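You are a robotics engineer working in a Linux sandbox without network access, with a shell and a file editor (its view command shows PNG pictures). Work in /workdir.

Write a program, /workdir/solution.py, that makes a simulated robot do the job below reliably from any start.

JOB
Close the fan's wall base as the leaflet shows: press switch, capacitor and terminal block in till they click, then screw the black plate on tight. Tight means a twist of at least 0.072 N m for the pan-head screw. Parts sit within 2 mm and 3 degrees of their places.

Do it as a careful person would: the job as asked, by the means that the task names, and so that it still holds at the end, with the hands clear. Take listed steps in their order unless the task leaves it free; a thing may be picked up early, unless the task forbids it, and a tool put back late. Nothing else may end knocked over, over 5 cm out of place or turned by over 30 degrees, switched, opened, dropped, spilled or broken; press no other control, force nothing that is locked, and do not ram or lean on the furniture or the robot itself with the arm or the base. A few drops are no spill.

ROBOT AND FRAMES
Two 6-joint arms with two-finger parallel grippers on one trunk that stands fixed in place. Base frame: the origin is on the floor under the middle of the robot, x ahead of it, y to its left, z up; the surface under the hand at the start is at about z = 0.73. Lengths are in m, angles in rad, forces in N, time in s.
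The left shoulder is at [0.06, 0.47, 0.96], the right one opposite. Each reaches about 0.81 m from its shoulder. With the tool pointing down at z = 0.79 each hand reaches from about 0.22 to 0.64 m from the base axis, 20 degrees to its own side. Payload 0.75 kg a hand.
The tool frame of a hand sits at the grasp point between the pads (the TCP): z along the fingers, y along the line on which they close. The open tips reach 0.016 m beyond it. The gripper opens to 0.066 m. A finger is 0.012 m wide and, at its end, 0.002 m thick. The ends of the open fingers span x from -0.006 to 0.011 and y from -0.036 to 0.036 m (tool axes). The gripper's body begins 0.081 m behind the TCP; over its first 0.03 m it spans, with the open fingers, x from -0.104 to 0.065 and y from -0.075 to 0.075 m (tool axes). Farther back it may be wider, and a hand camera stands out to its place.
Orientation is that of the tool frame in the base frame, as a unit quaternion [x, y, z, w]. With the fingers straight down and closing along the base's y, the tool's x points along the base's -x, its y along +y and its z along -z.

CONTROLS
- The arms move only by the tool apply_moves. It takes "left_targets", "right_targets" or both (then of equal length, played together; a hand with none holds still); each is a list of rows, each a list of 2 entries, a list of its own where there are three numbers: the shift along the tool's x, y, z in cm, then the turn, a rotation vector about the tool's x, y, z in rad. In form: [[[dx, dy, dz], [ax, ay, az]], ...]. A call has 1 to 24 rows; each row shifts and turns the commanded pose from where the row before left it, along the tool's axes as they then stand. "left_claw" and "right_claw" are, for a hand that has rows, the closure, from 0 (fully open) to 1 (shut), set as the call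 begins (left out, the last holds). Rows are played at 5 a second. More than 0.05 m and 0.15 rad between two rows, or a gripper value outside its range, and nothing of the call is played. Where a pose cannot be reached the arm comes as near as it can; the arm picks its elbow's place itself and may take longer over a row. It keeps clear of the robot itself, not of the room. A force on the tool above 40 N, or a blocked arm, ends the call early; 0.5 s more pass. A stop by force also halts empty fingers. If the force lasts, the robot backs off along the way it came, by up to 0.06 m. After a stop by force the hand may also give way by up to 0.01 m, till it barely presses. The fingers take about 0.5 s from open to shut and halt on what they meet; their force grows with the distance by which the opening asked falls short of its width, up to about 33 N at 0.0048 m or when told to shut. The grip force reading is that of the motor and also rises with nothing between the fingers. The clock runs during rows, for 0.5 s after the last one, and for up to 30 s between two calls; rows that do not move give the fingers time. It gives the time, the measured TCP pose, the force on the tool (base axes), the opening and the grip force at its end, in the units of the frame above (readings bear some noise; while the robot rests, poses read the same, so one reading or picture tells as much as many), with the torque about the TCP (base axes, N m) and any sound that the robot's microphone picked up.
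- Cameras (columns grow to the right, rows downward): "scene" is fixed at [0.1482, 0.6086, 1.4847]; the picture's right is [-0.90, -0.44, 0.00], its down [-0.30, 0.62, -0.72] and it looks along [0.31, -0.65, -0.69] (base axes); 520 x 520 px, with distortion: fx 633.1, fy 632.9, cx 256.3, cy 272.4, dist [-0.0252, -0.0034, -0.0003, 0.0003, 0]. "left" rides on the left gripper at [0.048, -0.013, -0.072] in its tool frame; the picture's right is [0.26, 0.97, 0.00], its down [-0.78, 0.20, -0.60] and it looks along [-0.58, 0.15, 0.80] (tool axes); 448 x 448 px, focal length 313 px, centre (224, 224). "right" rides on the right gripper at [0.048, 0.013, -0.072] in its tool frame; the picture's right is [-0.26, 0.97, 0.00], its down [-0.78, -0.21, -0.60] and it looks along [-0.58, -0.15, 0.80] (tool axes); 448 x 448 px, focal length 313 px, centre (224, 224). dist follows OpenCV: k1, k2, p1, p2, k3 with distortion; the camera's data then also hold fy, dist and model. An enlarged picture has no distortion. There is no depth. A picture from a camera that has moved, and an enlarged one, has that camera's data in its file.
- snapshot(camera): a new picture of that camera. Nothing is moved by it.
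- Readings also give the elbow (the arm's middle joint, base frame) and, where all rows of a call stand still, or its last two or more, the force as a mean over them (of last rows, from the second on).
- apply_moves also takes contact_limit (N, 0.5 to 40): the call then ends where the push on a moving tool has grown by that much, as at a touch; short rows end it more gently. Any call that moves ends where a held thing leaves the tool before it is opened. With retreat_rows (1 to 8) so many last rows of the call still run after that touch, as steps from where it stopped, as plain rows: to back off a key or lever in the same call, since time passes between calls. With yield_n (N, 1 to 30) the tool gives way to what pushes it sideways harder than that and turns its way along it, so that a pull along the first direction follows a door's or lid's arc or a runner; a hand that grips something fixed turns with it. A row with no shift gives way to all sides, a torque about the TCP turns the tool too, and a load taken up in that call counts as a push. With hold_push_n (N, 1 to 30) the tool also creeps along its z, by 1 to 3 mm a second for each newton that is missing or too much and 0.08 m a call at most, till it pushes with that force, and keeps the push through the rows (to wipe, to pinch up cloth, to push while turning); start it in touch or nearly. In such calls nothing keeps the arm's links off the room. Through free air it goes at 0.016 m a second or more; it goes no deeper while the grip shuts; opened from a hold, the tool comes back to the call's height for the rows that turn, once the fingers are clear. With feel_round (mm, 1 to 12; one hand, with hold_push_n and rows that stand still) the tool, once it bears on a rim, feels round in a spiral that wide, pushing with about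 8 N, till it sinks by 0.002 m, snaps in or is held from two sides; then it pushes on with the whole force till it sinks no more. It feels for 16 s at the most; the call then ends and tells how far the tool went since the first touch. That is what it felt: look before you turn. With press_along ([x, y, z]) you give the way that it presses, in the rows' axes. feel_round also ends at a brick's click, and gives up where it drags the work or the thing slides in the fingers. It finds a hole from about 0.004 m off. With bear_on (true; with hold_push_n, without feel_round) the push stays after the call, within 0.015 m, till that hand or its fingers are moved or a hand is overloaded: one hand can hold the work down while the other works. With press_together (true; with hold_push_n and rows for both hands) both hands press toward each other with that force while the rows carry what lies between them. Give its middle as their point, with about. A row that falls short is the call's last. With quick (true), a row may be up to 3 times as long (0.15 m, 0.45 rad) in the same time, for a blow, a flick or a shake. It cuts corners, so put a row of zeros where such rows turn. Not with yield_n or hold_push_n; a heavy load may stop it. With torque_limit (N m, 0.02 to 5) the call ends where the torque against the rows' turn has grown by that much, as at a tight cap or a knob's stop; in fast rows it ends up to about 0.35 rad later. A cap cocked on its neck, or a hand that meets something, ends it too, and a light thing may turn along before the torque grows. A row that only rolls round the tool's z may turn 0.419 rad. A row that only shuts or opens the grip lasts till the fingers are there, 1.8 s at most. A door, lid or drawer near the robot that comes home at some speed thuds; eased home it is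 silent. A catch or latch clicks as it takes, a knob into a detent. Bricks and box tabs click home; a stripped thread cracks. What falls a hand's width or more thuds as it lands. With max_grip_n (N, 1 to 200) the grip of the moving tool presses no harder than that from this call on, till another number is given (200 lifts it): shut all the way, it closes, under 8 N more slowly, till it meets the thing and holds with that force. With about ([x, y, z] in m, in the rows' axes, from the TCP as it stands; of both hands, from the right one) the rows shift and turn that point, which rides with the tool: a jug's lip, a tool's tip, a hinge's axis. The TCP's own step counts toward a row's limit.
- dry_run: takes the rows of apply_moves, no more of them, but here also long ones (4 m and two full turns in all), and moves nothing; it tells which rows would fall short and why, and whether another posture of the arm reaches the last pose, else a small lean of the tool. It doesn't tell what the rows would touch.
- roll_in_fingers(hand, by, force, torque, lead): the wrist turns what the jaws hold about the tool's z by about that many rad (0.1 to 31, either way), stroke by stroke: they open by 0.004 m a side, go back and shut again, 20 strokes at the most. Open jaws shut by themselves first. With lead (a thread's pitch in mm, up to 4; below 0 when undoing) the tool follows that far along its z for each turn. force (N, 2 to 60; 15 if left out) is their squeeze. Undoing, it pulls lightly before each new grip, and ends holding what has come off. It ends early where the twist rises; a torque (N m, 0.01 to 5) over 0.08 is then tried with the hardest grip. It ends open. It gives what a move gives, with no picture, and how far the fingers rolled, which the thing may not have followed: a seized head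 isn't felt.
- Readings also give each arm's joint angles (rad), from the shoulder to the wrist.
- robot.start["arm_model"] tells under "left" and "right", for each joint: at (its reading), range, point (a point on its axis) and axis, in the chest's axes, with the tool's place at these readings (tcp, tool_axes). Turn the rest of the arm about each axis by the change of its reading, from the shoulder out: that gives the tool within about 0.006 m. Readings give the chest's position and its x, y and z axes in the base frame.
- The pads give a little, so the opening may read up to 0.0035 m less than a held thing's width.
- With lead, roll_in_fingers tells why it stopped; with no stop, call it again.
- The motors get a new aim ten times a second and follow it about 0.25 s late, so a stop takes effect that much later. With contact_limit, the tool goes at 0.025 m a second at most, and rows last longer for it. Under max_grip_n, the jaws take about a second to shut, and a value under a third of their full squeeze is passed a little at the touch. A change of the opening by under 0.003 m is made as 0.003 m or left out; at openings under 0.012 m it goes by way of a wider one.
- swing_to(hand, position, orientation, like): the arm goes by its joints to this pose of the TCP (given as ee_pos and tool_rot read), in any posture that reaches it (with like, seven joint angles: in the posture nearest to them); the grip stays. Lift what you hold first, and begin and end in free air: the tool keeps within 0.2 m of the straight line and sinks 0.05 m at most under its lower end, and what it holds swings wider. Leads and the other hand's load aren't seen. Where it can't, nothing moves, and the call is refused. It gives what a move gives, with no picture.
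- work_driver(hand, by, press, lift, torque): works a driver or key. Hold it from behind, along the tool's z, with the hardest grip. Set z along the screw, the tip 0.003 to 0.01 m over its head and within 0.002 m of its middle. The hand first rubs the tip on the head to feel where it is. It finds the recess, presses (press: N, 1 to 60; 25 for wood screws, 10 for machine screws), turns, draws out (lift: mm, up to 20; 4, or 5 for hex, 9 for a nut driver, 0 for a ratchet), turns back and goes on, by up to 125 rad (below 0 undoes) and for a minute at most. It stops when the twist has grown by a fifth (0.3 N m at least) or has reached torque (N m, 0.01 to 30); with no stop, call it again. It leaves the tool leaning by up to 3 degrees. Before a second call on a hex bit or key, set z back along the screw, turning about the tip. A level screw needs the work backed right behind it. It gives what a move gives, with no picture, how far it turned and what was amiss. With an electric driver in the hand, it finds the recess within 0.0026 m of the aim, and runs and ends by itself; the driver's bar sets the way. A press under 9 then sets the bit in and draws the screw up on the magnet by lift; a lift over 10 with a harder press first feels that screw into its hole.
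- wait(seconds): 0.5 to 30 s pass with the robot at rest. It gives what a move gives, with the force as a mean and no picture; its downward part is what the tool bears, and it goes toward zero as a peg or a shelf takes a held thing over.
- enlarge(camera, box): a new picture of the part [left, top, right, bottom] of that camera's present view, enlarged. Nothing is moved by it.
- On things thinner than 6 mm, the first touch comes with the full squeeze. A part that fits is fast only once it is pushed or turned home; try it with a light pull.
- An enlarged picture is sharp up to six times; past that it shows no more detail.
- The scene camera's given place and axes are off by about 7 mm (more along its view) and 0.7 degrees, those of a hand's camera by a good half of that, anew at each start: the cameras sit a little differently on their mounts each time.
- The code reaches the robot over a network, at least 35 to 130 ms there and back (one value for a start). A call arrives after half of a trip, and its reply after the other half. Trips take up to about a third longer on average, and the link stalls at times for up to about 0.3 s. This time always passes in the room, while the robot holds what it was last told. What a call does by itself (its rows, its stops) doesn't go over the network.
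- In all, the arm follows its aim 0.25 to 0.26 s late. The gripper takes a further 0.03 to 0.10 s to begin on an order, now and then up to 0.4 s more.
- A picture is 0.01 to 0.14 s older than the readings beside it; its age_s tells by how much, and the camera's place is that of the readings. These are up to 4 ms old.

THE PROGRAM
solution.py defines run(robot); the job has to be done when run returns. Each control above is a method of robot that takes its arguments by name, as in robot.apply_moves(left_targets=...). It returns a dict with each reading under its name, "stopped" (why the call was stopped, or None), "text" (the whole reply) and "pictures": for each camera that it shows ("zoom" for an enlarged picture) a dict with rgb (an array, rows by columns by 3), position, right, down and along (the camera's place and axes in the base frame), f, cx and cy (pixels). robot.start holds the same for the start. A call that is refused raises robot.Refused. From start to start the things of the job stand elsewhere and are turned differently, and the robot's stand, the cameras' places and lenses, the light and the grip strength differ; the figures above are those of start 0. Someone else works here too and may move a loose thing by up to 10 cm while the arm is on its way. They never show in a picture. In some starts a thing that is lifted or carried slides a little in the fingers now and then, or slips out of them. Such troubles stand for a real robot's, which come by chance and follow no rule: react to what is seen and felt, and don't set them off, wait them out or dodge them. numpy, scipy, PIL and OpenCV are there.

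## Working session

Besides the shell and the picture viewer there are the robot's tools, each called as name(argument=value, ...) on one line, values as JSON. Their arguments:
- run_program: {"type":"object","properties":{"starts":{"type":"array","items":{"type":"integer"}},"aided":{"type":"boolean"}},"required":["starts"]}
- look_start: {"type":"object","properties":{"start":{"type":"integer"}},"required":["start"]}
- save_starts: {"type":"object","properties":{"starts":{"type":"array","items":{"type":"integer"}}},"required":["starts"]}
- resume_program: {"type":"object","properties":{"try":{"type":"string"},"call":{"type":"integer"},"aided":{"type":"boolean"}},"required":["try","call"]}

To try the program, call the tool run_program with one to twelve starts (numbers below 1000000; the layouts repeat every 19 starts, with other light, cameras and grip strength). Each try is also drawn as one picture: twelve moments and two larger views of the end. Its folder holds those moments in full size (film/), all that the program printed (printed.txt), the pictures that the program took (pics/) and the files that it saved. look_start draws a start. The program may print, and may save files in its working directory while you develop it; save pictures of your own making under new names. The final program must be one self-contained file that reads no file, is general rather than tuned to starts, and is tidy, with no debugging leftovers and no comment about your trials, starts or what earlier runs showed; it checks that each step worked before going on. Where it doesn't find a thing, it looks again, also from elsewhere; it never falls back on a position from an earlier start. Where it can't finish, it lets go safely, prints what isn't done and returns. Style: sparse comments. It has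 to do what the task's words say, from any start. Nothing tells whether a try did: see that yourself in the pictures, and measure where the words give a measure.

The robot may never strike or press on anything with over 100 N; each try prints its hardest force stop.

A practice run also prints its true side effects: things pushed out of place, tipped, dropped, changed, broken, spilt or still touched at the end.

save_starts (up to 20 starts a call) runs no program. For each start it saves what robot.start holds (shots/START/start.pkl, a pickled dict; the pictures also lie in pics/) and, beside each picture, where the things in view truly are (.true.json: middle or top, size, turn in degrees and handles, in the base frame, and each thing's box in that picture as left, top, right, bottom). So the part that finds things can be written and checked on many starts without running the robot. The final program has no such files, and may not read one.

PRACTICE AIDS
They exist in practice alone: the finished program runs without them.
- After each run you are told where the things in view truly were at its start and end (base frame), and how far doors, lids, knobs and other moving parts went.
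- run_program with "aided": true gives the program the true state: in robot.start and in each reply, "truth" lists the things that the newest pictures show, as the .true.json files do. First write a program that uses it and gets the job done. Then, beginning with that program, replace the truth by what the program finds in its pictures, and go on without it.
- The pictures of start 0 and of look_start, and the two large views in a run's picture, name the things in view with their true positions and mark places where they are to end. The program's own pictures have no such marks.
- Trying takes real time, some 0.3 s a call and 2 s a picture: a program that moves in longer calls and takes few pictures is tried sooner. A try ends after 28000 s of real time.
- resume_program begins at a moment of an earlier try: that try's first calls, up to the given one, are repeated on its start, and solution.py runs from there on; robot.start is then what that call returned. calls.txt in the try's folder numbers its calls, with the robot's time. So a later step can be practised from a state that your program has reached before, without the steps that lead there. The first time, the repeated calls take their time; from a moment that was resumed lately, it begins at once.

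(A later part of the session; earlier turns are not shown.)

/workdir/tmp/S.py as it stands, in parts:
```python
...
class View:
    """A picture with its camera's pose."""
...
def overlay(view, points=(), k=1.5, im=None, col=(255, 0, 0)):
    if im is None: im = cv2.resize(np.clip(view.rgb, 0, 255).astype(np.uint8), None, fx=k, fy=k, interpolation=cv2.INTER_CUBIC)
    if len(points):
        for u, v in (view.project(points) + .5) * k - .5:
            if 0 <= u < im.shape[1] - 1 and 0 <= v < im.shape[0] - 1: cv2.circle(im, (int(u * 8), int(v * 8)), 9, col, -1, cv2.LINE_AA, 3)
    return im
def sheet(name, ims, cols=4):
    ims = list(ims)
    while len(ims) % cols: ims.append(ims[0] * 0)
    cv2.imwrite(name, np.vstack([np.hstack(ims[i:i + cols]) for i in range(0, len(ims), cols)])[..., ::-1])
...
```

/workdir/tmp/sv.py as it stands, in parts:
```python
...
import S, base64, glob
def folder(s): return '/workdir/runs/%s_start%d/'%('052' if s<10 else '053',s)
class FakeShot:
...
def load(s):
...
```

View /workdir/tmp/out.png

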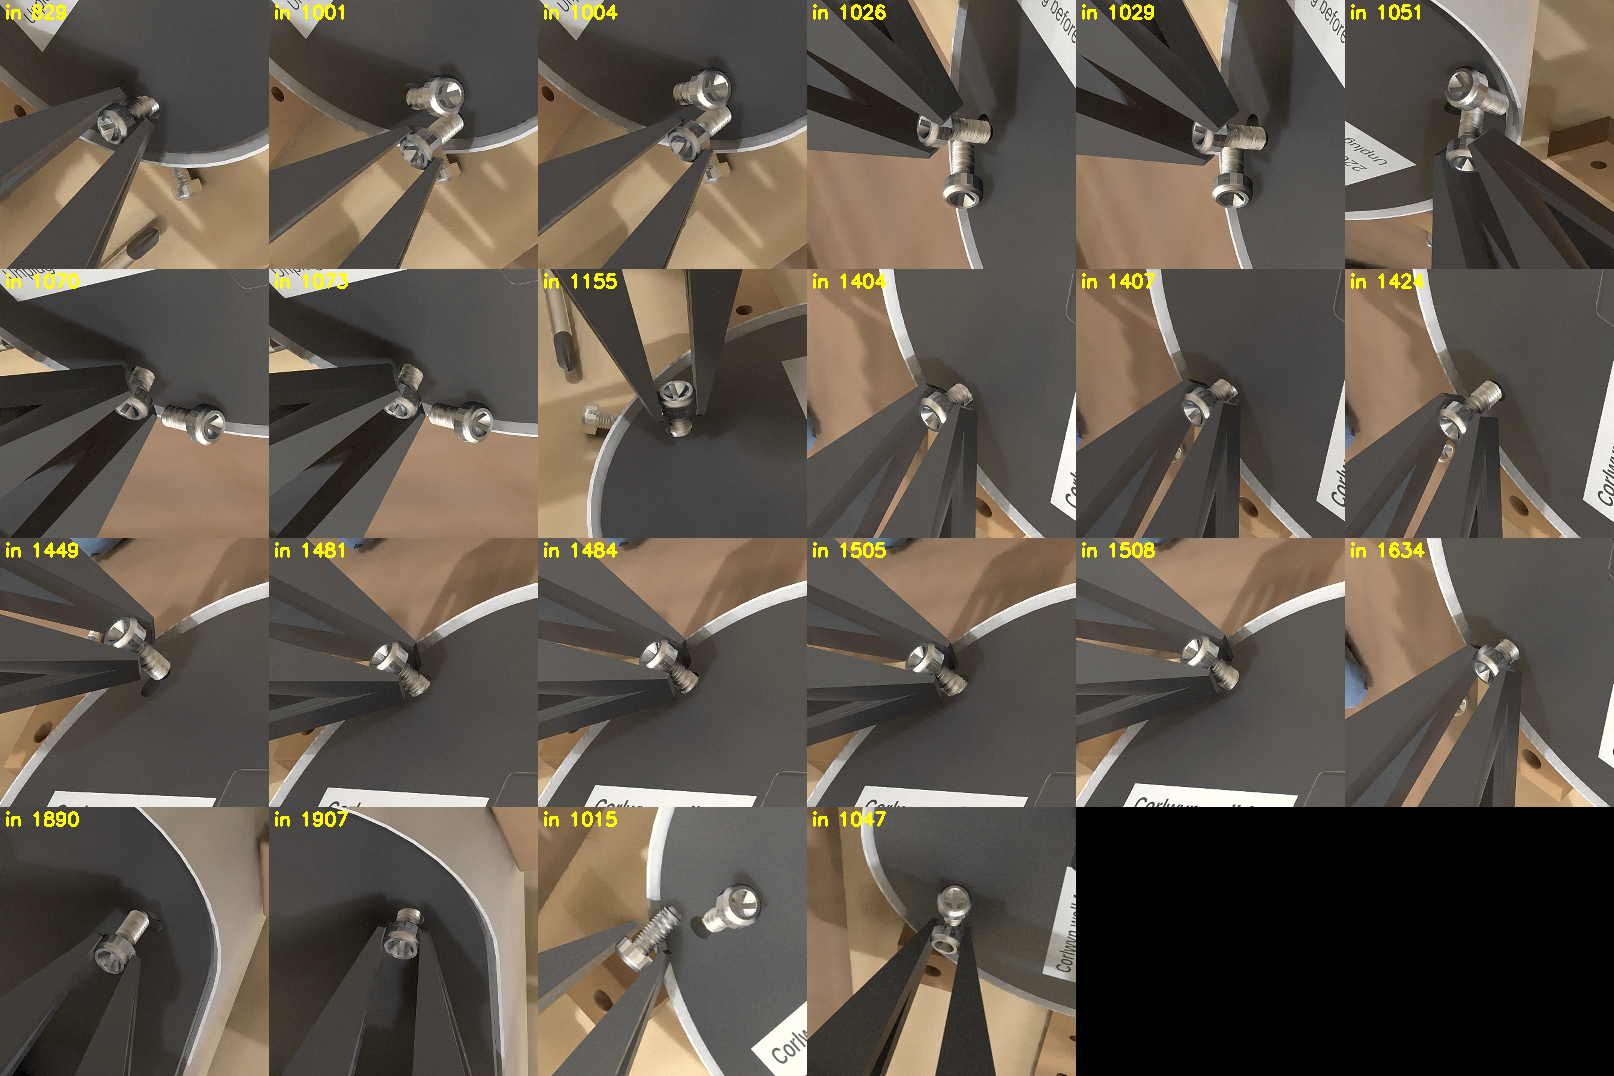

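```bash
cd /workdir; ls -d lib_bak*; grep -n "def dip" -A28 runs/054_start1/solution.py; grep -a "dip\|^side\|TROUBLE fast\|^floor" runs/054_start*/out.txt | cut -c1-150 | sed 's/runs.054_//; s/.out.txt//' | head -90
```

```text
lib_bak_034
lib_bak_045
lib_bak_053
lib_bak_054
lib_bak_056
lib_bak_057
1945:    def dip(self, hole, offset, camera):
1946-        """Lower the held screw's tip into a hole that the arm meets at an offset. Tells if it went in; if not, it is lifted again."""
1947-        rig, arm = self.rig, self.rig.left
1948-        tip = carry(self.hand.hold, Z * SCREW_TIP)
1949-        rig.lower(arm, hole + offset + Z * 1.5 * MM, tip, 0.4 * MM)
1950-        for depth in (1.2, 3.5, 6.5, 6.5):
1951-            step = hole + offset - Z * depth * MM - carry(arm.pose(), tip)
1952-            log("   dip", depth, step * 1000)  # dbg
1953-            if depth > 4 and step[2] < -6 * MM or norm(step[:2]) > 2.5 * MM:
1954-                break
1955-            if step[2] < -MM:
1956-                rig.creep(arm, step, tip, free=False)
1957-        view = Shot(rig, rig.right).zoom(hole + Z * 0.008, 0.022)
1958-        view.pose, felt = camera, moved(arm.pose() @ self.hand.hold, -offset)
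1959-        seen, _, share = SCREW.refine([view], felt, spread_of(0.7 * MM, 0.15), sunk=hole[2] + MM)
1960-        miss = carry(felt, Z * SCREW_TIP) - hole
1961-        keep_view(view, "in", carry(seen, SCREW.corners), pose=seen)  # dbg
1962-        log("in", (carry(seen, Z * SCREW_TIP) - hole) * 1000, miss * 1000, seen[:3, 2], "share %.2f" % share)  # dbg
1963-        if miss[2] < -4 * MM and share > 0.3 and norm((carry(seen, Z * SCREW_TIP) - hole)[:2]) < 2.5 * MM and seen[2, 2] > 0.97:
1964-            return True
1965-        rig.shift(arm, Z * 0.012, 4, free=False)
1966-        return False
1967-
1968-    def is_in(self, boss):
1969-        """Look from several sides whether a screw stands in a hole; if none does, look for it nearby."""
1970-        rig, pose = self.rig, self.rig.housing @ screw_at(boss, STANDING / 2)
1971-        for side in (Z, (-0.4, 0.3, 1), (0.2, 0.4, 1)):
1972-            rig.look(rig.left, pose[:3, 3], 0.14, side=side)
1973-            if self.find_head(rig.left, pose, 4 * MM):
start0:TROUBLE fastening screw 1 : the fingers did not close on the screw call 655 
start0:side [-3.82  0.73  8.55] believed [-2.54  1.49  8.56] [ 0.01 -0.03  1.  ] share 0.65
start0:   dip 1.2 [-0.25  0.4  -2.86]
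start0:   dip 3.5 [-0.9   0.95 -3.22]
start0:   dip 6.5 [-1.64  2.15 -6.84]
start0:side [ 0.35 -2.19 10.55] believed [-1.28  0.29 10.23] [-0.02  0.16  0.99] share 0.67
start0:TROUBLE fastening screw 1 : a hole in the plate cannot be seen call 763 
start0:TROUBLE fastening screw 1 : the right camera cannot be brought to look call 852 
start0:TROUBLE fastening screw 1 : the fingers did not close on the screw call 977 
start0:TROUBLE fastening screw 1 : a move was stopped: stopped in row 4 (left hand): the held thing left the tool; the commanded pose
start0:TROUBLE fastening screw 1 : a hole in the plate cannot be seen call 1302 
start0:TROUBLE fastening screw 1 : a hole in the plate cannot be seen call 1433 
start0:TROUBLE fastening screw 1 : a hole in the plate cannot be seen call 1599 
start1:side [-1.48  1.99  6.3 ] believed [ 0.53 -0.46 11.37] [ 0.   -0.2   0.98] share 0.63
start1:TROUBLE fastening screw 1 : a hole in the plate cannot be seen call 610 
start1:TROUBLE fastening screw 1 : the plate does not lie inside the rim call 713 
start1:side [-1.82  1.39 11.39] believed [-0.33  1.21 11.18] [-0.04 -0.03  1.  ] share 0.46
start1:   dip 1.2 [ 0.08 -0.26 -2.64]
start1:   dip 3.5 [-0.01  0.02 -2.18]
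start1:   dip 6.5 [-0.38  0.6  -2.79]
start1:   dip 6.5 [-0.88  0.82 -2.66]
start1:side [ 0.53  0.16 10.76] believed [-0.58  0.44 10.71] [-0.11 -0.02  0.99] share 0.45
start1:   dip 1.2 [-0.29  0.12 -3.03]
start1:   dip 3.5 [ 0.36 -0.56 -0.95]
start1:   dip 6.5 [ 0.36 -0.56 -3.95]
start1:   dip 6.5 [-0.04 -0.32 -0.89]
start1:side [ 0.26  0.06 13.38] believed [-0.69  0.38 13.74] [-0.15  0.    0.99] share 0.47
start1:TROUBLE fastening screw 1 : a hole in the plate cannot be seen call 865 
start1:side [-1.39 -1.43  9.99] believed [ 1.59 -0.55 11.42] [ 0.12 -0.03  0.99] share 0.68
start1:   dip 1.2 [-0.29 -0.32 -3.22]
start1:   dip 3.5 [-0.91  0.07 -1.96]
start1:   dip 6.5 [-0.88  0.34 -4.06]
start1:   dip 6.5 [-1.2   1.11 -2.52]
start1:TROUBLE fastening screw 1 : a screw's head cannot be seen call 971 
start1:TROUBLE fastening screw 1 : the fingers did not close on the screw call 1022 
start1:TROUBLE fastening screw 1 : a move was stopped: stopped in row 2 (right hand): the force on the tool passed its limit at 40 N 
start1:TROUBLE fastening screw 1 : the housing is nowhere to be seen call 1147 
start1:TROUBLE fastening screw 1 : the housing is nowhere to be seen call 1180 
start2:side [-2.5  -2.09 10.49] believed [-0.58 -1.13 11.68] [-0.04 -0.04  1.  ] share 0.61
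start2:   dip 1.2 [-0.12 -0.25 -2.4 ]
start2:   dip 3.5 [-0.21 -0.02 -2.77]
start2:   dip 6.5 [ 0.33 -0.37 -1.89]
start2:   dip 6.5 [-0.04 -0.29  0.09]
start2:floor left 1.488 head over it 4.633 1.673 2.85
start2:side [-4.46  0.89 13.21] believed [-0.71  0.93 11.75] [-0.02 -0.02  1.  ] share 0.67
start2:   dip 1.2 [-0.14  0.14 -2.91]
start2:   dip 3.5 [-0.35 -0.39 -2.92]
start2:   dip 6.5 [ 0.49  0.34 -2.72]
start2:   dip 6.5 [ 0.28  0.67 -0.46]
start2:floor left 1.389 head over it 4.395 -2.624 0.176
start2:TROUBLE fastening screw 2 : matmul: Input operand 1 has a mismatch in its core dimension 0, with gufunc signature (n?,k),(k,m?
start2:floor left 1.326 head over it -0.011 -2.604 0.196
start2:TROUBLE fastening screw 2 : matmul: Input operand 1 has a mismatch in its core dimension 0, with gufunc signature (n?,k),(k,m?
start2:floor left 1.253 head over it 0.213 -2.611 0.189
start2:TROUBLE fastening screw 2 : matmul: Input operand 1 has a mismatch in its core dimension 0, with gufunc signature (n?,k),(k,m?
start2:floor left 1.348 head over it 0.097 -2.6 0.2
start2:side [0.45 0.49 9.76] believed [ 0.19  0.56 10.6 ] [-0.01 -0.01  1.  ] share 0.58
start2:   dip 1.2 [-0.34  0.18 -2.46]
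start2:   dip 3.5 [-0.18  0.35 -2.04]
start2:   dip 6.5 [ 0.06 -0.5  -2.33]
start2:   dip 6.5 [-0.61 -1.1   0.56]
start2:floor right 1.633 head over it 4.341 -2.85 -1.293
start2:TROUBLE fastening screw 3 : matmul: Input operand 1 has a mismatch in its core dimension 0, with gufunc signature (n?,k),(k,m?
start2:floor right 1.471 head over it 1.391 -2.85 -1.3
start2:TROUBLE fastening screw 3 : matmul: Input operand 1 has a mismatch in its core dimension 0, with gufunc signature (n?,k),(k,m?
start2:floor right 1.499 head over it 0.727 -2.85 -1.305
start2:TROUBLE fastening screw 3 : matmul: Input operand 1 has a mismatch in its core dimension 0, with gufunc signature (n?,k),(k,m?
start2:floor right 1.42 head over it 0.314 -2.85 -1.307
start2:TROUBLE fastening screw 4 : the screw is nowhere to be seen call 1954 
start2:TROUBLE fastening screw 4 : a move was stopped: stopped in row 4 (left hand): the held thing left the tool; the commanded pose
start2:TROUBLE fastening screw 4 : a move was stopped: stopped in row 4 (left hand): the held thing left the tool; the commanded pose
start2:TROUBLE fastening screw 4 : the screw is nowhere to be seen call 2977 
start2:TROUBLE fastening screw 4 : the screw is nowhere to be seen call 3303 
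start2:TROUBLE fastening screw 4 : the fingers did not close on the screw call 3630 
start2:TROUBLE fastening screw 4 : a move was stopped: stopped in row 6 (left hand): the held thing left the tool; the commanded pose
start2:TROUBLE fastening screw 4 : the housing is nowhere to be seen call 3731 
start9:side [-6.63  4.42  8.87] believed [-0.64  1.4  10.57] [-0.03 -0.25  0.97] share 0.66
start9:side [ 0.31  1.02 12.14] believed [ 0.39  0.61 12.33] [-0.   -0.04  1.  ] share 0.73
start9:   dip 1.2 [ 0.12 -0.1  -2.42]
start9:   dip 3.5 [ 0.5   0.19 -2.9 ]
start9:   dip 6.5 [-0.78  0.69 -4.26]
start9:   dip 6.5 [-1.22  0.94 -2.4 ]
start9:TROUBLE fastening screw 1 : a screw's head cannot be seen call 796 
start9:TROUBLE fastening screw 1 : the fingers did not close on the screw call 899 
start9:TROUBLE fastening screw 1 : a place is beyond the right arm's reach call 1044 
start9:TROUBLE fastening screw 1 : a hole in the plate cannot be seen call 1202 
start9:TROUBLE fastening screw 1 : a hole in the plate cannot be seen call 1350 
start9:side [-2.62 -2.87  8.18] believed [0.04 1.28 9.69] [-0.05  0.14  0.99] share 0.65
start9:side [-0.51  0.22 12.29] believed [-0.52 -0.55 12.42] [-0.03 -0.04  1.  ] share 0.66
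start9:   dip 1.2 [ 0.24  0.1  -3.02]
```

```bash
cd /workdir; cat lib/b_arm.py lib/e_world.py
```

```text
# The arms

LOW = np.array([-3.054, -1.815, 0.42, -3.054, 0.25, -3.054])
HIGH = np.array([3.054, 1.2217, 3.1067, 3.054, 2.199, 3.054])
STIFFNESS = np.array([200, 360, 330, 105, 100, 25.0])
SAG = np.array([0, 2.8, 3.0, 9.5, 9.8, 18]) * 1e-3
STICTION = np.array([5.3, 7, 9, 2.5, 2.2, 4.5]) * 1e-3
CREEP = np.array([0.04, 0.025, 0.06, 0.1, 0.06, 0.025])
UPPER_ARM, FOREARM, HAND = np.array([0.05955, 0, 0.3]), 0.3, 0.1997
MOUNTS = {"left": (0.0483, -0.0128, -0.0729, -0.5440, -0.4187, 1.2639),
          "right": (0.0483, 0.0128, -0.0726, -0.4487, -0.5825, 1.7595)}
WIDEST = 0.066
LIMB_POINTS = 9
TIP = np.array([3.7, 0, 15.4]) * MM
DOWN = np.diag([-1.0, 1, -1])


def leaning(toward, lean, roll=0.0):
    """Tool axes: pointing down, leaning toward a heading, rolled about the fingers."""
    return rot(Z * toward) @ rot(-Y * lean) @ DOWN @ rot(Z * roll)


class Arm:
    """Kinematics and servo model of one arm. Its joint vectors are the motors' readings."""

    def __init__(self, side, start):
        self.side = side
        self.sign = -1.0 if side == "left" else 1.0
        self.shoulder = np.array(start["chest position"]) + (0.06, -0.47 * self.sign, 0)
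        self.mount = from_twist(np.array(MOUNTS[side]))
        self.errors = np.r_[np.zeros(13), 0.2 * self.sign, 0, -3.3 * self.sign, -0.8, 0, 0] * 1e-3
        self.white, self.f = np.ones(3, np.float32), start["pictures"][side]["f"]
        self.drift, self.lead = np.zeros(6), np.zeros(6)
        self.held, self.squeezing, self.lens_found = None, False, False
        self.q = self.reading(start)
        self.command = self.q.copy()
        self.read(start)

    def chain(self, q):
        """Joint axes, points on them and the tool's pose."""
        R, p = np.eye(3), self.shoulder
        axes, points = [], []
        links = (0 * Z, UPPER_ARM, FOREARM * Z, 0 * Z, 0 * Z, HAND * Z)
        for a, axis, link in zip(q, (self.sign * Z, Y, Y, self.sign * Z, Y, self.sign * Z), links):
            axes.append(R @ axis)
            points.append(p)
            R = R @ rot(axis * a)
            p = p + R @ link
        return np.array(axes), np.array(points), frame(p, R)

    def jacobian(self, q, point=(0, 0, 0)):
        axes, points, T = self.chain(q)
        return np.c_[np.cross(axes, carry(T, point) - points), axes].T

    def weight(self, q):
        """Gravity's torque on each joint."""
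        axes, p, T = self.chain(q)
        mass = np.array([0, 0.79, 0.32, 0.41, 0.115, 0.6])
        centres = np.array([p[0], p[1] + 0.68 * (p[2] - p[1]), p[2] + 0.35 * (p[3] - p[2]), p[2] + 0.84 * (p[3] - p[2]),
                            p[3] + 0.047 * T[:3, 2], carry(T, (-0.022, 0, -0.09))])
        moment = np.cumsum((mass[:, None] * centres)[::-1], 0)[::-1] - np.cumsum(mass[::-1])[::-1, None] * p
        return -9.81 * (moment[:, 1] * axes[:, 0] - moment[:, 0] * axes[:, 1])

    def solve(self, T):
        """True joint angles for one or many poses, NaN beyond reach."""
        R = T[..., :3, :3]
        w = T[..., :3, 3] - HAND * R[..., 2] - self.shoulder - self.errors[18] * Z
        a, b, crank = norm(UPPER_ARM), FOREARM, np.arctan2(UPPER_ARM[0], UPPER_ARM[2])
        cosine = ((w ** 2).sum(-1) - a * a - b * b) / (2 * a * b)
        bend = np.arccos(np.where(abs(cosine) <= 1, cosine, np.nan))
        pan = np.arctan2(w[..., 1], w[..., 0])
        rise = np.arctan2(norm(w[..., :2]), w[..., 2]) - np.arctan2(b * np.sin(bend), a + b * np.cos(bend))
        pitch = rise + bend
        along = np.stack([np.cos(pan) * np.sin(pitch), np.sin(pan) * np.sin(pitch), np.cos(pitch)], -1)
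        across = np.stack([-np.sin(pan), np.cos(pan), 0 * pan], -1)
        M = np.stack([np.cross(across, along), across, along], -2) @ R
        return np.stack([self.sign * pan, rise - crank, bend + crank, self.sign * np.arctan2(M[..., 1, 2], M[..., 0, 2]),
                         np.arccos(np.clip(M[..., 2, 2], -1, 1)), self.sign * np.arctan2(M[..., 2, 1], -M[..., 2, 0])], -1)

    def slack(self, T):
        """How far the poses lie from the nearest joint limit; negative beyond reach."""
        q = self.solve(T) - self.errors[:6]
        return np.nan_to_num(np.minimum(q - LOW, HIGH - q).min(-1), nan=-1.0)

    def joints(self, T):
        if self.slack(T) < 0:
            raise Trouble(f"a place is beyond the {self.side} arm's reach")
        q = self.solve(T)
        return q - self.errors[:6] - self.errors[6:12] * self.weight(q - self.errors[:6])

    def pose(self, q=None, errors=None):
        """Where the tool truly is at these readings."""
        q = self.q if q is None else q
        e = self.errors if errors is None else errors
        return moved(self.chain(q + e[:6] + e[6:12] * self.weight(q))[2], e[18] * Z)

    def limbs(self, q):
        """Points along the middle of the forearm and the wrist."""
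        _, p, T = self.chain(q + self.errors[:6])
        return np.vstack([np.linspace(p[2], p[3], LIMB_POINTS - 2), p[3] + np.outer([0.04, 0.08], T[:3, 2])])

    def lens(self, errors=None):
        return moved(from_twist((self.errors if errors is None else errors)[12:18]) @ moved(self.mount, -TIP), TIP)

    def reading(self, reply):
        """The coarse joint readings, sharpened with the tool's reading."""
        q = np.delete(reply[self.side + "_joint angles"], 2)
        T = self.chain(q)[2]
        turn = (Rotation.from_quat(reply[self.side + "_tool_rot"]) * Rotation.from_matrix(T[:3, :3].T)).as_rotvec()
        weights = np.repeat([8, 0.5], 3)
        miss = np.r_[reply[self.side + "_ee_pos"] - T[:3, 3], turn] * weights
        J = self.jacobian(q) * weights[:, None]
        return q + np.linalg.solve(J.T @ J + np.eye(6), J.T @ miss)

    def read(self, reply):
        q = self.reading(reply)
        self.q, self.lead = q, np.clip(self.lead + self.q - q, -self.band(q), self.band(q))
        self.gap = reply[self.side + "_finger_gap"]

    def band(self, q):
        """How far a command leads each joint before friction lets it move."""
        return STICTION + np.array([0, 0.9e-3, 0, 0, 0, 0]) * abs(self.weight(q))

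    def aim(self, q, way=0):
        """The command under which the joints come to rest at q, each arriving the given way."""
        return q - SAG * self.weight(q) + way * self.band(q) + self.drift

    def bearing(self, q, force, point):
        """The command under which a point of the tool, held up at q, bears on with about a force."""
        give = self.jacobian(q, point)[:3].T @ force / STIFFNESS
        return self.aim(q, np.sign(give) * np.minimum(abs(give) / 0.002, 1)) + give

    def rows_to(self, command):
        """How many rows it takes to get to a command."""
        if np.array_equal(command[:5], self.command[:5]):
            return 1 + int(abs(command[5] - self.command[5]) / 0.4)
        step = twist(inv(self.chain(self.command)[2]) @ self.chain(command)[2])
        return 1 + int(max(norm(step[:3]) / 0.04, norm(step[3:]) / 0.12))

    def shift_for(self, step, point):
        """The plain shift of the command that carries a point of the tool by a small step."""
        slope, J, band = np.linalg.inv(self.jacobian(self.command))[:, :3], self.jacobian(self.q, point), self.band(self.q)
        best = step
        for pitch in (1.2, 0.4, 0.12):
            shifts = best + pitch * MM * np.array(list(itertools.product(range(-7, 8), repeat=3)))
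            lead = self.lead + shifts @ slope.T
            going = (lead - (1 - CREEP) * np.clip(lead, -band, band)) @ J.T
            cost = norm(going[:, :3] - step) + 0.012 * norm(going[:, 3:]) + 0.03 * norm(shifts - step)
            best = shifts[cost.argmin()]
        return best

    def learn(self, share):
        """After a free move: note how far the command has drifted from the servo model."""
        self.drift = np.clip(self.drift + share * (self.command - self.lead - self.aim(self.q)), -0.04, 0.04)
# What stands in the way

def hull_points(corners, spacing):
    """Points on the faces of a box."""
    low, high = corners.min(0), corners.max(0)
    grid = np.array(list(itertools.product(*(np.linspace(a, b, 2 + int((b - a) / spacing)) for a, b in zip(low, high)))))
    return grid[(np.isclose(grid, low) | np.isclose(grid, high)).any(1)]


def finger_points(gap):
    """Points on the fingers' ends, and on the rest of them."""
    ends, rest = [], []
    for side in (-1, 1):
        sections = finger_sections(gap, side)
        rings = np.concatenate([sections, (sections[:, [0, 1, 3, 2]] + sections[:, [1, 3, 2, 0]]) / 2], 1)
        ends += list(np.linspace(rings[0], rings[1], 12))
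        rest += list(rings[1:]) + list((rings[1:-1] + rings[2:]) / 2)
    return np.vstack(ends), np.vstack(rest)


GRIPPER = (box((-27, 20), (-75, 75), (-81, -112)), box((-104, -58), (-32, 32), (-90, -135)),
           box((40, 64), (-24, 24), (-70, -92)))
BODY = np.vstack([hull_points(corners, 0.016) for corners in GRIPPER])
BULK = np.vstack([*GRIPPER, box((4,), (-25, 25), (10, -35))])


class World:
    """A map of heights over the table."""

    ORIGIN, CELLS = np.array([0.0, -0.8]), (1600, 1000)

    def __init__(self):
        self.heights = np.full(self.CELLS, TABLE, np.float32)
        self.add(box((0, 185), (-600, 600), (855,)))
        self.ground = self.heights
        self.finish()

    def cells(self, points):
        return (points[..., :2] - self.ORIGIN) / MM

    def add(self, corners, wall=0):
        """Raise the map to the top of a convex solid, or of a wall of some mm along its outline."""
        uv = self.cells(corners)
        low = np.clip(uv.min(0) - wall - 2, 0, None).astype(int)
        patch = self.heights[low[1]:max(int(uv[:, 1].max()) + wall + 3, 0), low[0]:max(int(uv[:, 0].max()) + wall + 3, 0)]
        if patch.size:
            mask, hull = np.zeros(patch.shape, np.uint8), cv2.convexHull(np.round((uv - low) * 8).astype(np.int32))
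            if wall:
                cv2.polylines(mask, [hull], True, 1, wall - 1, shift=3)
            else:
                cv2.fillConvexPoly(mask, hull, 1, shift=3)
            patch[mask > 0] = np.maximum(patch[mask > 0], corners[:, 2].max())

    def finish(self):
        self.near, self.wide = (cv2.dilate(self.heights, np.ones((n, n), np.uint8)) for n in (3, 13))
        return self

    def level(self, points, heights=None):
        uv = np.clip(self.cells(points) + 0.5, 0, np.array(self.CELLS[::-1]) - 1).astype(int)
        return (self.heights if heights is None else heights)[uv[..., 1], uv[..., 0]]

    def above(self, points, wide=False):
        return points[..., 2] - self.level(points, self.wide if wide else self.near)

    def rooms(self, tools, gap):
        """The height over the map of the fingers' ends, and of the rest of the gripper, at these poses."""
        ends, rest = finger_points(gap)
        return self.above(carry(tools, ends)).min(1), self.above(carry(tools, np.vstack([rest, BODY])), True).min(1)

    def room(self, tools, gap):
        ends, rest = self.rooms(tools, gap)
        return np.minimum(ends, rest - 4 * MM)

    def hides(self, point, sights):
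        """Which sights to a point the map blocks."""
        return (self.above(point - sights[:, None] * np.arange(24, 120, 3)[:, None] * MM, True) < 0).any(1)
```

```bash
cd /workdir; grep -a -n "call 844" runs/057_start4/out.txt; awk '/call 844/{f=1} f{print; n++} n>60{exit}' runs/057_start4/out.txt | cut -c1-170; echo; awk '/call 1074/{f=1} f{print; n++} n>30{exit}' runs/057_start4/out.txt | cut -c1-170; cat lib/c_vision.py | sed -n 1,302p | grep -n "def specks" -A22
```

```text
360:TROUBLE fastening screw 1 : a screw's head cannot be seen call 844 
TROUBLE fastening screw 1 : a screw's head cannot be seen call 844 
register left 0 unsure 4.9 share 0.89 odd 0.9
head [-2.5  -3.96 -3.9 ] share 0.30
head [-1.19  0.22 -3.08] share 0.28
head [-3.47 -4.39 -0.47] share 0.32
register left 1 unsure 4.3 share 1.00 odd 1.1
notice screw [431.05 135.53 795.35] share 0.43 shown 1.00 likeness 0.11 <nothing>
notice screw [605.25 322.23 754.35] share 0.50 shown 0.49 likeness 0.09 <nothing>
notice screw [403.34 136.98 795.35] share 0.46 shown 1.00 likeness 0.07 <nothing>
register left 1 unsure 1.2 share 1.00 odd 0.3
notice screw [609.63 214.01 754.35] share 0.38 shown 1.00 likeness 0.09 <nothing>
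notice screw [600.54 193.73 750.35] share 0.47 shown 1.00 likeness 0.45 <nothing>
notice screw [403.55 136.16 795.35] share 0.40 shown 1.00 likeness 0.12 <nothing>
register left 1 unsure 1.1 share 1.00 odd 0.6
notice screw [429.41 135.51 795.35] share 0.45 shown 1.00 likeness 0.22 <nothing>
notice screw [402.25 137.05 795.35] share 0.53 shown 1.00 likeness 0.24 <nothing>
notice screw [423.84 122.64 795.35] share 0.49 shown 1.00 likeness 0.22 <nothing>
register left 1 unsure 1.0 share 0.84 odd 1.7
notice screw [460.52 439.61 744.35] share 0.65 shown 0.90 likeness 1.20 <nothing>
notice screw [493.09 438.51 744.35] share 0.93 shown 0.20 likeness 0.00 <nothing>
notice screw [605.83 327.07 754.35] share 0.43 shown 1.00 likeness 0.17 <nothing>
notice screw [362.99 133.5  796.35] share 0.79 shown 0.49 likeness 0.00 <screw 17mm tilt 28>
notice screw [585.79 294.64 735.35] share 0.29 shown 1.00 likeness 0.29 <nothing>
notice screw [431.8  136.95 795.35] share 0.50 shown 1.00 likeness 0.09 <nothing>
locate screw [454.79 449.96 741.67] [ 0.22 -0.76 -0.61] share 0.28 likeness 0.23 sure inf <nothing>
register left 1 unsure 1.3 share 1.00 odd 3.3
notice screw [339.71 441.94 744.35] share 0.47 shown 1.00 likeness 0.19 <nothing>
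register left 1 unsure 1.1 share 0.94 odd 1.5
notice screw [615.79 341.94 762.35] share 0.34 shown 1.00 likeness 0.11 <nothing>
notice screw [438.11 355.   747.35] share 0.45 shown 1.00 likeness 0.31 <nothing>
notice screw [628.68 440.34 735.35] share 0.43 shown 0.99 likeness 0.17 <nothing>
notice screw [588.29 293.21 735.35] share 0.47 shown 1.00 likeness 0.73 <nothing>
register left 1 unsure 1.0 share 0.57 odd 1.6
notice screw [548.9  439.74 735.35] share 0.40 shown 1.00 likeness 0.11 <nothing>
notice screw [529.14 435.1  744.35] share 0.35 shown 1.00 likeness 0.05 <nothing>
register left 1 unsure 1.1 share 0.79 odd 1.1
locate screw [278.64  13.1  731.51] [-0.85  0.49  0.2 ] share 0.75 likeness 1.32 sure inf <screw 2mm tilt 78>
grounded 0.205 -2.286
plan screw direct -1.00 chosen 0.48 here 1.00 last 1.00 lean 17 [0.48 0.28 0.74 1.36 0.   0.  ]
pregrasp [ 0.15 -0.3  -0.17] share 0.94
settle 3 off 0.7
alight 0.6 [-0.02  0.28  0.29]
grip 7.8 of 9.0 [-0.34  0.61  0.26]
bring slack 0.49 ends 0.9 rest 35.1
settle 1 off 1.1
locate screw [479.72 279.47 743.25] [-0.02 -0.98  0.19] share 0.61 likeness 1.46 sure inf <screw 4mm tilt 78>
grounded 1.008 0.451
plan screw direct 0.96 chosen 0.96 here 1.00 last 1.00 lean 38 None
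pregrasp [-0.81 -0.96  1.13] share 0.82
settle 3 off 0.4
alight 1.5 [ 0.59 -0.01  1.35]
grip 7.8 of 9.0 [ 1.   -0.61  1.4 ]
bring slack 0.41 ends 2.5 rest 22.1
settle 0 off 0.7
hole right [ 2.95 -0.99  0.2 ] [ 0.67  0.55 -0.5 ] score 0.37 share 0.75
hole right [-1.25  2.69  0.19] [ 0.13  0.75 -0.64] score 0.39 share 0.79
side [4.45 7.03 6.25] believed [-0.4   0.41 11.8 ] [-0.05 -0.2   0.98] share 0.56
settle 0 off 1.1
hole right [ 0.78 -0.49  0.21] [ 0.87 -0.   -0.49] score 0.40 share 0.58
hole right [-0.38  0.39  0.01] [ 0.37  0.67 -0.64] score 0.37 share 0.67
side [-3.76 -6.25 15.87] believed [-0.85 -0.56 11.81] [0.04 0.15 0.99] share 0.58

TROUBLE fastening screw 1 : the screw does not go into its hole call 1074 
register left 0 unsure 4.9 share 0.87 odd 1.2
head [ 0.48  0.18 -3.16] share 0.43
head [-1.82  2.13 -0.67] share 0.47
head [ 1.7   3.07 -0.49] share 0.20
register left 1 unsure 2.0 share 1.00 odd 1.4
notice screw [360.18 116.99 795.35] share 0.77 shown 1.00 likeness 1.53 <screw 4mm tilt 78>
notice screw [607.15 322.38 754.35] share 0.44 shown 0.38 likeness 0.00 <nothing>
notice screw [433.11 134.26 795.35] share 0.44 shown 1.00 likeness 0.07 <nothing>
notice screw [588.07 294.19 735.35] share 0.30 shown 1.00 likeness 0.95 <nothing>
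notice screw [405.4  135.91 795.35] share 0.42 shown 1.00 likeness 0.07 <nothing>
locate screw [362.43 118.85 793.38] [-0.18 -0.95  0.24] share 0.78 likeness 1.53 sure inf <screw 3mm tilt 78>
grounded 2.02 -2.346
plan screw direct 0.96 chosen 0.96 here 1.00 last 1.00 lean 38 None
pregrasp [-0.56 -0.81 -0.34] share 0.85
settle 4 off 0.6
alight -0.5 [-0.78  0.92 -0.53]
grip 7.8 of 9.0 [-1.9   1.13 -0.69]
bring slack 0.41 ends 1.1 rest 25.2
settle 3 off 1.0
hole right [ 3.77 -1.93  0.18] [ 0.67  0.56 -0.49] score 0.46 share 0.83
hole right [ 3.3  -0.95 -0.1 ] [ 0.13  0.76 -0.64] score 0.39 share 0.88
side [-0.85  2.22  9.79] believed [-0.09  0.83 10.07] [-0.1  -0.09  0.99] share 0.59
settle 6 off 0.6
   dip from [0.4  0.36 0.92]
  [1153 apply_moves t=2158] the left tool went since the first touch: [-0.0001, 0.0037, -0.0002]
felt None [-4.3, -5.1, 7.6] gap 7.8
   dip [ 1.58  2.4  -6.09]
head [1.66 1.38 2.85] share 0.95
settle 1 off 0.6
floor left 0.332 head over it 4.92 1.599 2.85
296:def specks(view, sigma, covered):
297-    """Pixels where something small and grey glitters."""
298-    down, right = np.gradient(view.tone("any"), axis=(0, 1))
299-    weight = cv2.erode(1 - (view.hidden | covered), np.ones((5, 5))) / (np.sqrt((down ** 2 + right ** 2).sum(2)) + 0.05)
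300-    a, b, c = (blur((u * v).sum(2) * weight, sigma) for u, v in ((down, down), (down, right), (right, right)))
301-    grey = blur(view.tone("grey"), 0.7 * sigma) - blur(view.tone("grey"), 3 * sigma)
302-    return peaks(((a + c) / 2 - np.hypot((a - c) / 2, b)) * np.clip(0.3 + 4 * grey, 0.05, 1), 0.012, 5 * sigma)
```

```bash
cd /workdir; grep -a -B9 -A3 "\[1027 apply" runs/057_start5/out.txt | cut -c1-330;  grep -a -B9 -A2 "\[1520 apply" runs/057_start8/out.txt | cut -c1-330; grep -a -B12 -A3 "\[1433 apply" runs/057_start0/out.txt | cut -c1-330; sed -n 1018,1029p runs/057_start5/calls.txt; sed -n 1513,1521p runs/057_start8/calls.txt; ls runs/057_start5/pics | tail -420 | head -8
```

```text
   dip [ 0.09 -1.36 -4.47]
settle 1 off 1.5
hole right [-1.12 -0.04  0.3 ] [ 0.59  0.49 -0.64] score 0.25 share 0.88
hole right [-1.84  0.83  0.06] [ 0.15  0.86 -0.48] score 0.49 share 0.71
side [ 0.28  0.68 12.55] believed [ 0.38 -1.41 12.01] [-0.09 -0.14  0.99] share 0.59
settle 0 off 0.9
hole right [0.01 0.67 0.13] [ 0.67  0.55 -0.5 ] score 0.45 share 0.71
hole right [-1.42  0.66  0.13] [ 0.13  0.76 -0.64] score 0.26 share 0.75
side [ 0.38  0.15 12.6 ] believed [-0.06 -0.26 12.66] [-0.05 -0.06  1.  ] share 0.59
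  [1027 apply_moves t=1832] stopped in row 5 (left hand): the force on the tool passed its limit at 47 N (the readings are from after the stop); the commanded pose is now the measured one
TROUBLE fastening screw 2 : a move was stopped: stopped in row 5 (left hand): the force on the tool passed its limit at 47 N (the readings are from after the stop); the commanded pose is now the measured one call 1028 
register left 0 unsure 4.9 share 0.92 odd 0.9
locate screw [503.84 358.03 808.74] [-0.2   0.8   0.56] share 0.18 likeness 0.10 sure inf <nothing>
   dip [ 1.69 -5.92 -5.36]
settle 1 off 1.3
hole right [1.69 2.11 0.13] [ 0.66  0.55 -0.51] score 0.45 share 1.00
hole right [-0.48  2.13  0.17] [ 0.16  0.92 -0.36] score 0.55 share 1.00
side [ 0.21  5.86 10.72] believed [0.32 0.15 8.6 ] [-0.04 -0.36  0.93] share 0.73
settle 1 off 0.8
hole right [1.95 1.01 0.11] [ 0.72  0.27 -0.64] score 0.24 share 0.71
hole right [0.37 2.42 0.22] [ 0.43  0.75 -0.51] score 0.38 share 0.92
side [ 0.91  0.25 10.01] believed [ 0.67 -0.35 10.75] [-0.02 -0.02  1.  ] share 0.70
  [1520 apply_moves t=2818] stopped in row 5 (left hand): the force on the tool passed its limit at 47 N (the readings are from after the stop); the commanded pose is now the measured one
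TROUBLE fastening screw 3 : a move was stopped: stopped in row 5 (left hand): the force on the tool passed its limit at 47 N (the readings are from after the stop); the commanded pose is now the measured one call 1521 
register left 0 unsure 4.9 share 0.91 odd 1.3
plan screw direct 0.96 chosen 0.96 here 1.00 last 0.99 lean 38 None
pregrasp [-0.2  -1.82 -0.17] share 0.88
settle 2 off 0.3
alight 0.3 [-0.35  0.38  0.3 ]
grip 7.8 of 9.0 [-0.43  0.43  0.23]
bring slack 0.28 ends 1.6 rest 11.3
settle 2 off 1.1
hole right [-1.4   2.25  0.16] [ 0.66  0.56 -0.49] score 0.50 share 0.62
hole right [-3.23  1.28  0.05] [ 0.14  0.76 -0.64] score 0.38 share 0.58
side [ 2.52 -1.86  9.75] believed [ 0.56 -0.74 12.17] [ 0.01 -0.03  1.  ] share 0.61
settle 8 off 2.0
   dip from [ 1.06 -0.85  4.37]
  [1433 apply_moves t=2287] the left tool went since the first touch: [-0.0008, 0.0007, -0.0082] / stopped in row 6 (left hand): the force on the tool passed its limit at 40 N (the readings are from after the stop); the commanded pose is now the measured one
felt stopped in row 6 (left hand): the force on the tool passed its limit at 40 N (the readings are from after the stop); the commanded pose is now the measured one [6.0, -6.0, -1.4] gap 7.8
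   dip [ 0.8 -1.1 -8.5]
head [-1.13 -0.84  2.7 ] share 0.80
1018 1820.6 s wait
1019 1822.3 s apply_moves
1020 1823.3 s apply_moves
1021 1824.5 s apply_moves
1022 1825.5 s apply_moves
1023 1826.5 s apply_moves
1024 1827.7 s apply_moves
1025 1828.9 s apply_moves
1026 1830.5 s apply_moves
1027 1832.2 s apply_moves
1028 1833.0 s swing_to
1029 1833.8 s swing_to
1513 2808.6 s apply_moves
1514 2809.8 s apply_moves
1515 2811.0 s apply_moves
1516 2812.2 s apply_moves
1517 2813.6 s apply_moves
1518 2815.0 s apply_moves
1519 2816.4 s apply_moves
1520 2817.8 s apply_moves
1521 2818.6 s swing_to
145_zoom.json
145_zoom.png
1465_zoom.json
1465_zoom.png
146_zoom.json
146_zoom.png
1471_zoom.json
1471_zoom.png
```

```bash
cd /workdir; awk '/call 1028/{f=1} f{print; n++} n>24{exit}' runs/057_start5/out.txt | cut -c1-170; sed -n 1028,1042p runs/057_start5/calls.txt | tr '\n' ';'; cd tmp; cat > t64.py <<'E'
from S import *
ims=[]
for path,calls in (('057_start5/log08.pkl',(1017,1018)),('057_start8/log09.pkl',(1511,1512)),('057_start0/log10.pkl',(1415,1440))):
    for d in pickle.load(open('/workdir/runs/'+path,'rb')):
        if d['tag']=='side' and calls[0]-4<=d['call']<=calls[1]+2:
            p=d['views'][-1]; v=View(p,p['pose']); v.rgb=255*(v.rgb/255)**.7
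            im=overlay(v,d['points'][::3],k=.9); cv2.putText(im,'%s %s'%(d['tag'],d.get('call','')),(5,18),0,.6,(255,255,0),2); ims.append(im)
            print(path,d['call'],p['pose'][:3,3],p['pose'][:3,2],d['pose'][:3,3])
sheet('out.png',ims,4)
E
python t64.py
```

```text
TROUBLE fastening screw 2 : a move was stopped: stopped in row 5 (left hand): the force on the tool passed its limit at 47 N (the readings are from after the stop); the c
register left 0 unsure 4.9 share 0.92 odd 0.9
locate screw [503.84 358.03 808.74] [-0.2   0.8   0.56] share 0.18 likeness 0.10 sure inf <nothing>
register left 1 unsure 3.6 share 1.00 odd 0.8
notice screw [507.21 347.99 744.35] share 0.62 shown 1.00 likeness 1.52 <screw 5mm tilt 78>
notice screw [662.23 274.56 754.35] share 0.66 shown 0.38 likeness 0.00 <nothing>
notice screw [446.16 354.17 744.35] share 0.32 shown 1.00 likeness 0.88 <nothing>
notice screw [475.63 228.39 744.35] share 0.44 shown 1.00 likeness 0.01 <nothing>
locate screw [504.71 351.31 742.48] [ 0.6  -0.78  0.19] share 0.69 likeness 1.31 sure inf <screw 5mm tilt 78>
grounded 1.182 -0.315
plan screw direct 0.96 chosen 0.96 here 1.00 last 1.00 lean 33 None
pregrasp [ 0.36 -1.11  1.05] share 0.92
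settle 1 off 0.3
alight 1.0 [-0.11  0.53  0.96]
grip 7.8 of 9.0 [-0.48  0.41  1.  ]
bring slack 0.51 ends 0.6 rest 17.0
settle 0 off 0.8
hole right [-0.65  1.03  0.22] [ 0.67  0.55 -0.5 ] score 0.43 share 0.75
hole right [-1.72  0.78  0.16] [ 0.13  0.76 -0.64] score 0.24 share 0.83
side [-1.45 -0.63  9.57] believed [-0.38  0.29 12.4 ] [-0.04 -0.04  1.  ] share 0.60
settle 3 off 0.6
   dip from [0.23 0.51 1.71]
  [1091 apply_moves t=1965] the left tool went since the first touch: [-0.0004, 0.0, -0.0008]
felt None [5.0, -0.2, 6.6] gap 7.8
   dip [ 0.93  0.05 -7.35]
1028 1833.0 s swing_to;1029 1833.8 s swing_to;1030 1834.6 s swing_to;1031 1840.0 s apply_moves;1032 1842.8 s apply_moves;1033 1844.6 s apply_moves;1034 1845.5 s swing_to;1035 1848.1 s apply_moves;1036 1850.3 s apply_moves;1037 1851.7 s apply_moves;1038 1853.7 s apply_moves;1039 1854.5 s swing_to;1040 1855.3 s swing_to;1041 1860.7 s apply_moves;1042 1862.9 s apply_moves;057_start5/log08.pkl 1017 [ 0.3  -0.02  0.91] [ 0.71  0.58 -0.4 ] [0.47 0.12 0.81]
057_start5/log08.pkl 1017 [ 0.43 -0.07  0.95] [ 0.04  0.8  -0.6 ] [0.47 0.12 0.81]
057_start8/log09.pkl 1509 [ 0.21 -0.12  0.95] [ 0.78  0.3  -0.55] [ 0.39 -0.05  0.81]
057_start8/log09.pkl 1509 [ 0.28 -0.24  0.92] [ 0.35  0.81 -0.48] [ 0.39 -0.05  0.81]
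057_start0/log10.pkl 1421 [ 0.26 -0.22  0.92] [ 0.63  0.64 -0.44] [ 0.43 -0.07  0.81]
057_start0/log10.pkl 1421 [ 0.4  -0.26  0.95] [ 0.06  0.7  -0.71] [ 0.43 -0.07  0.81]
```

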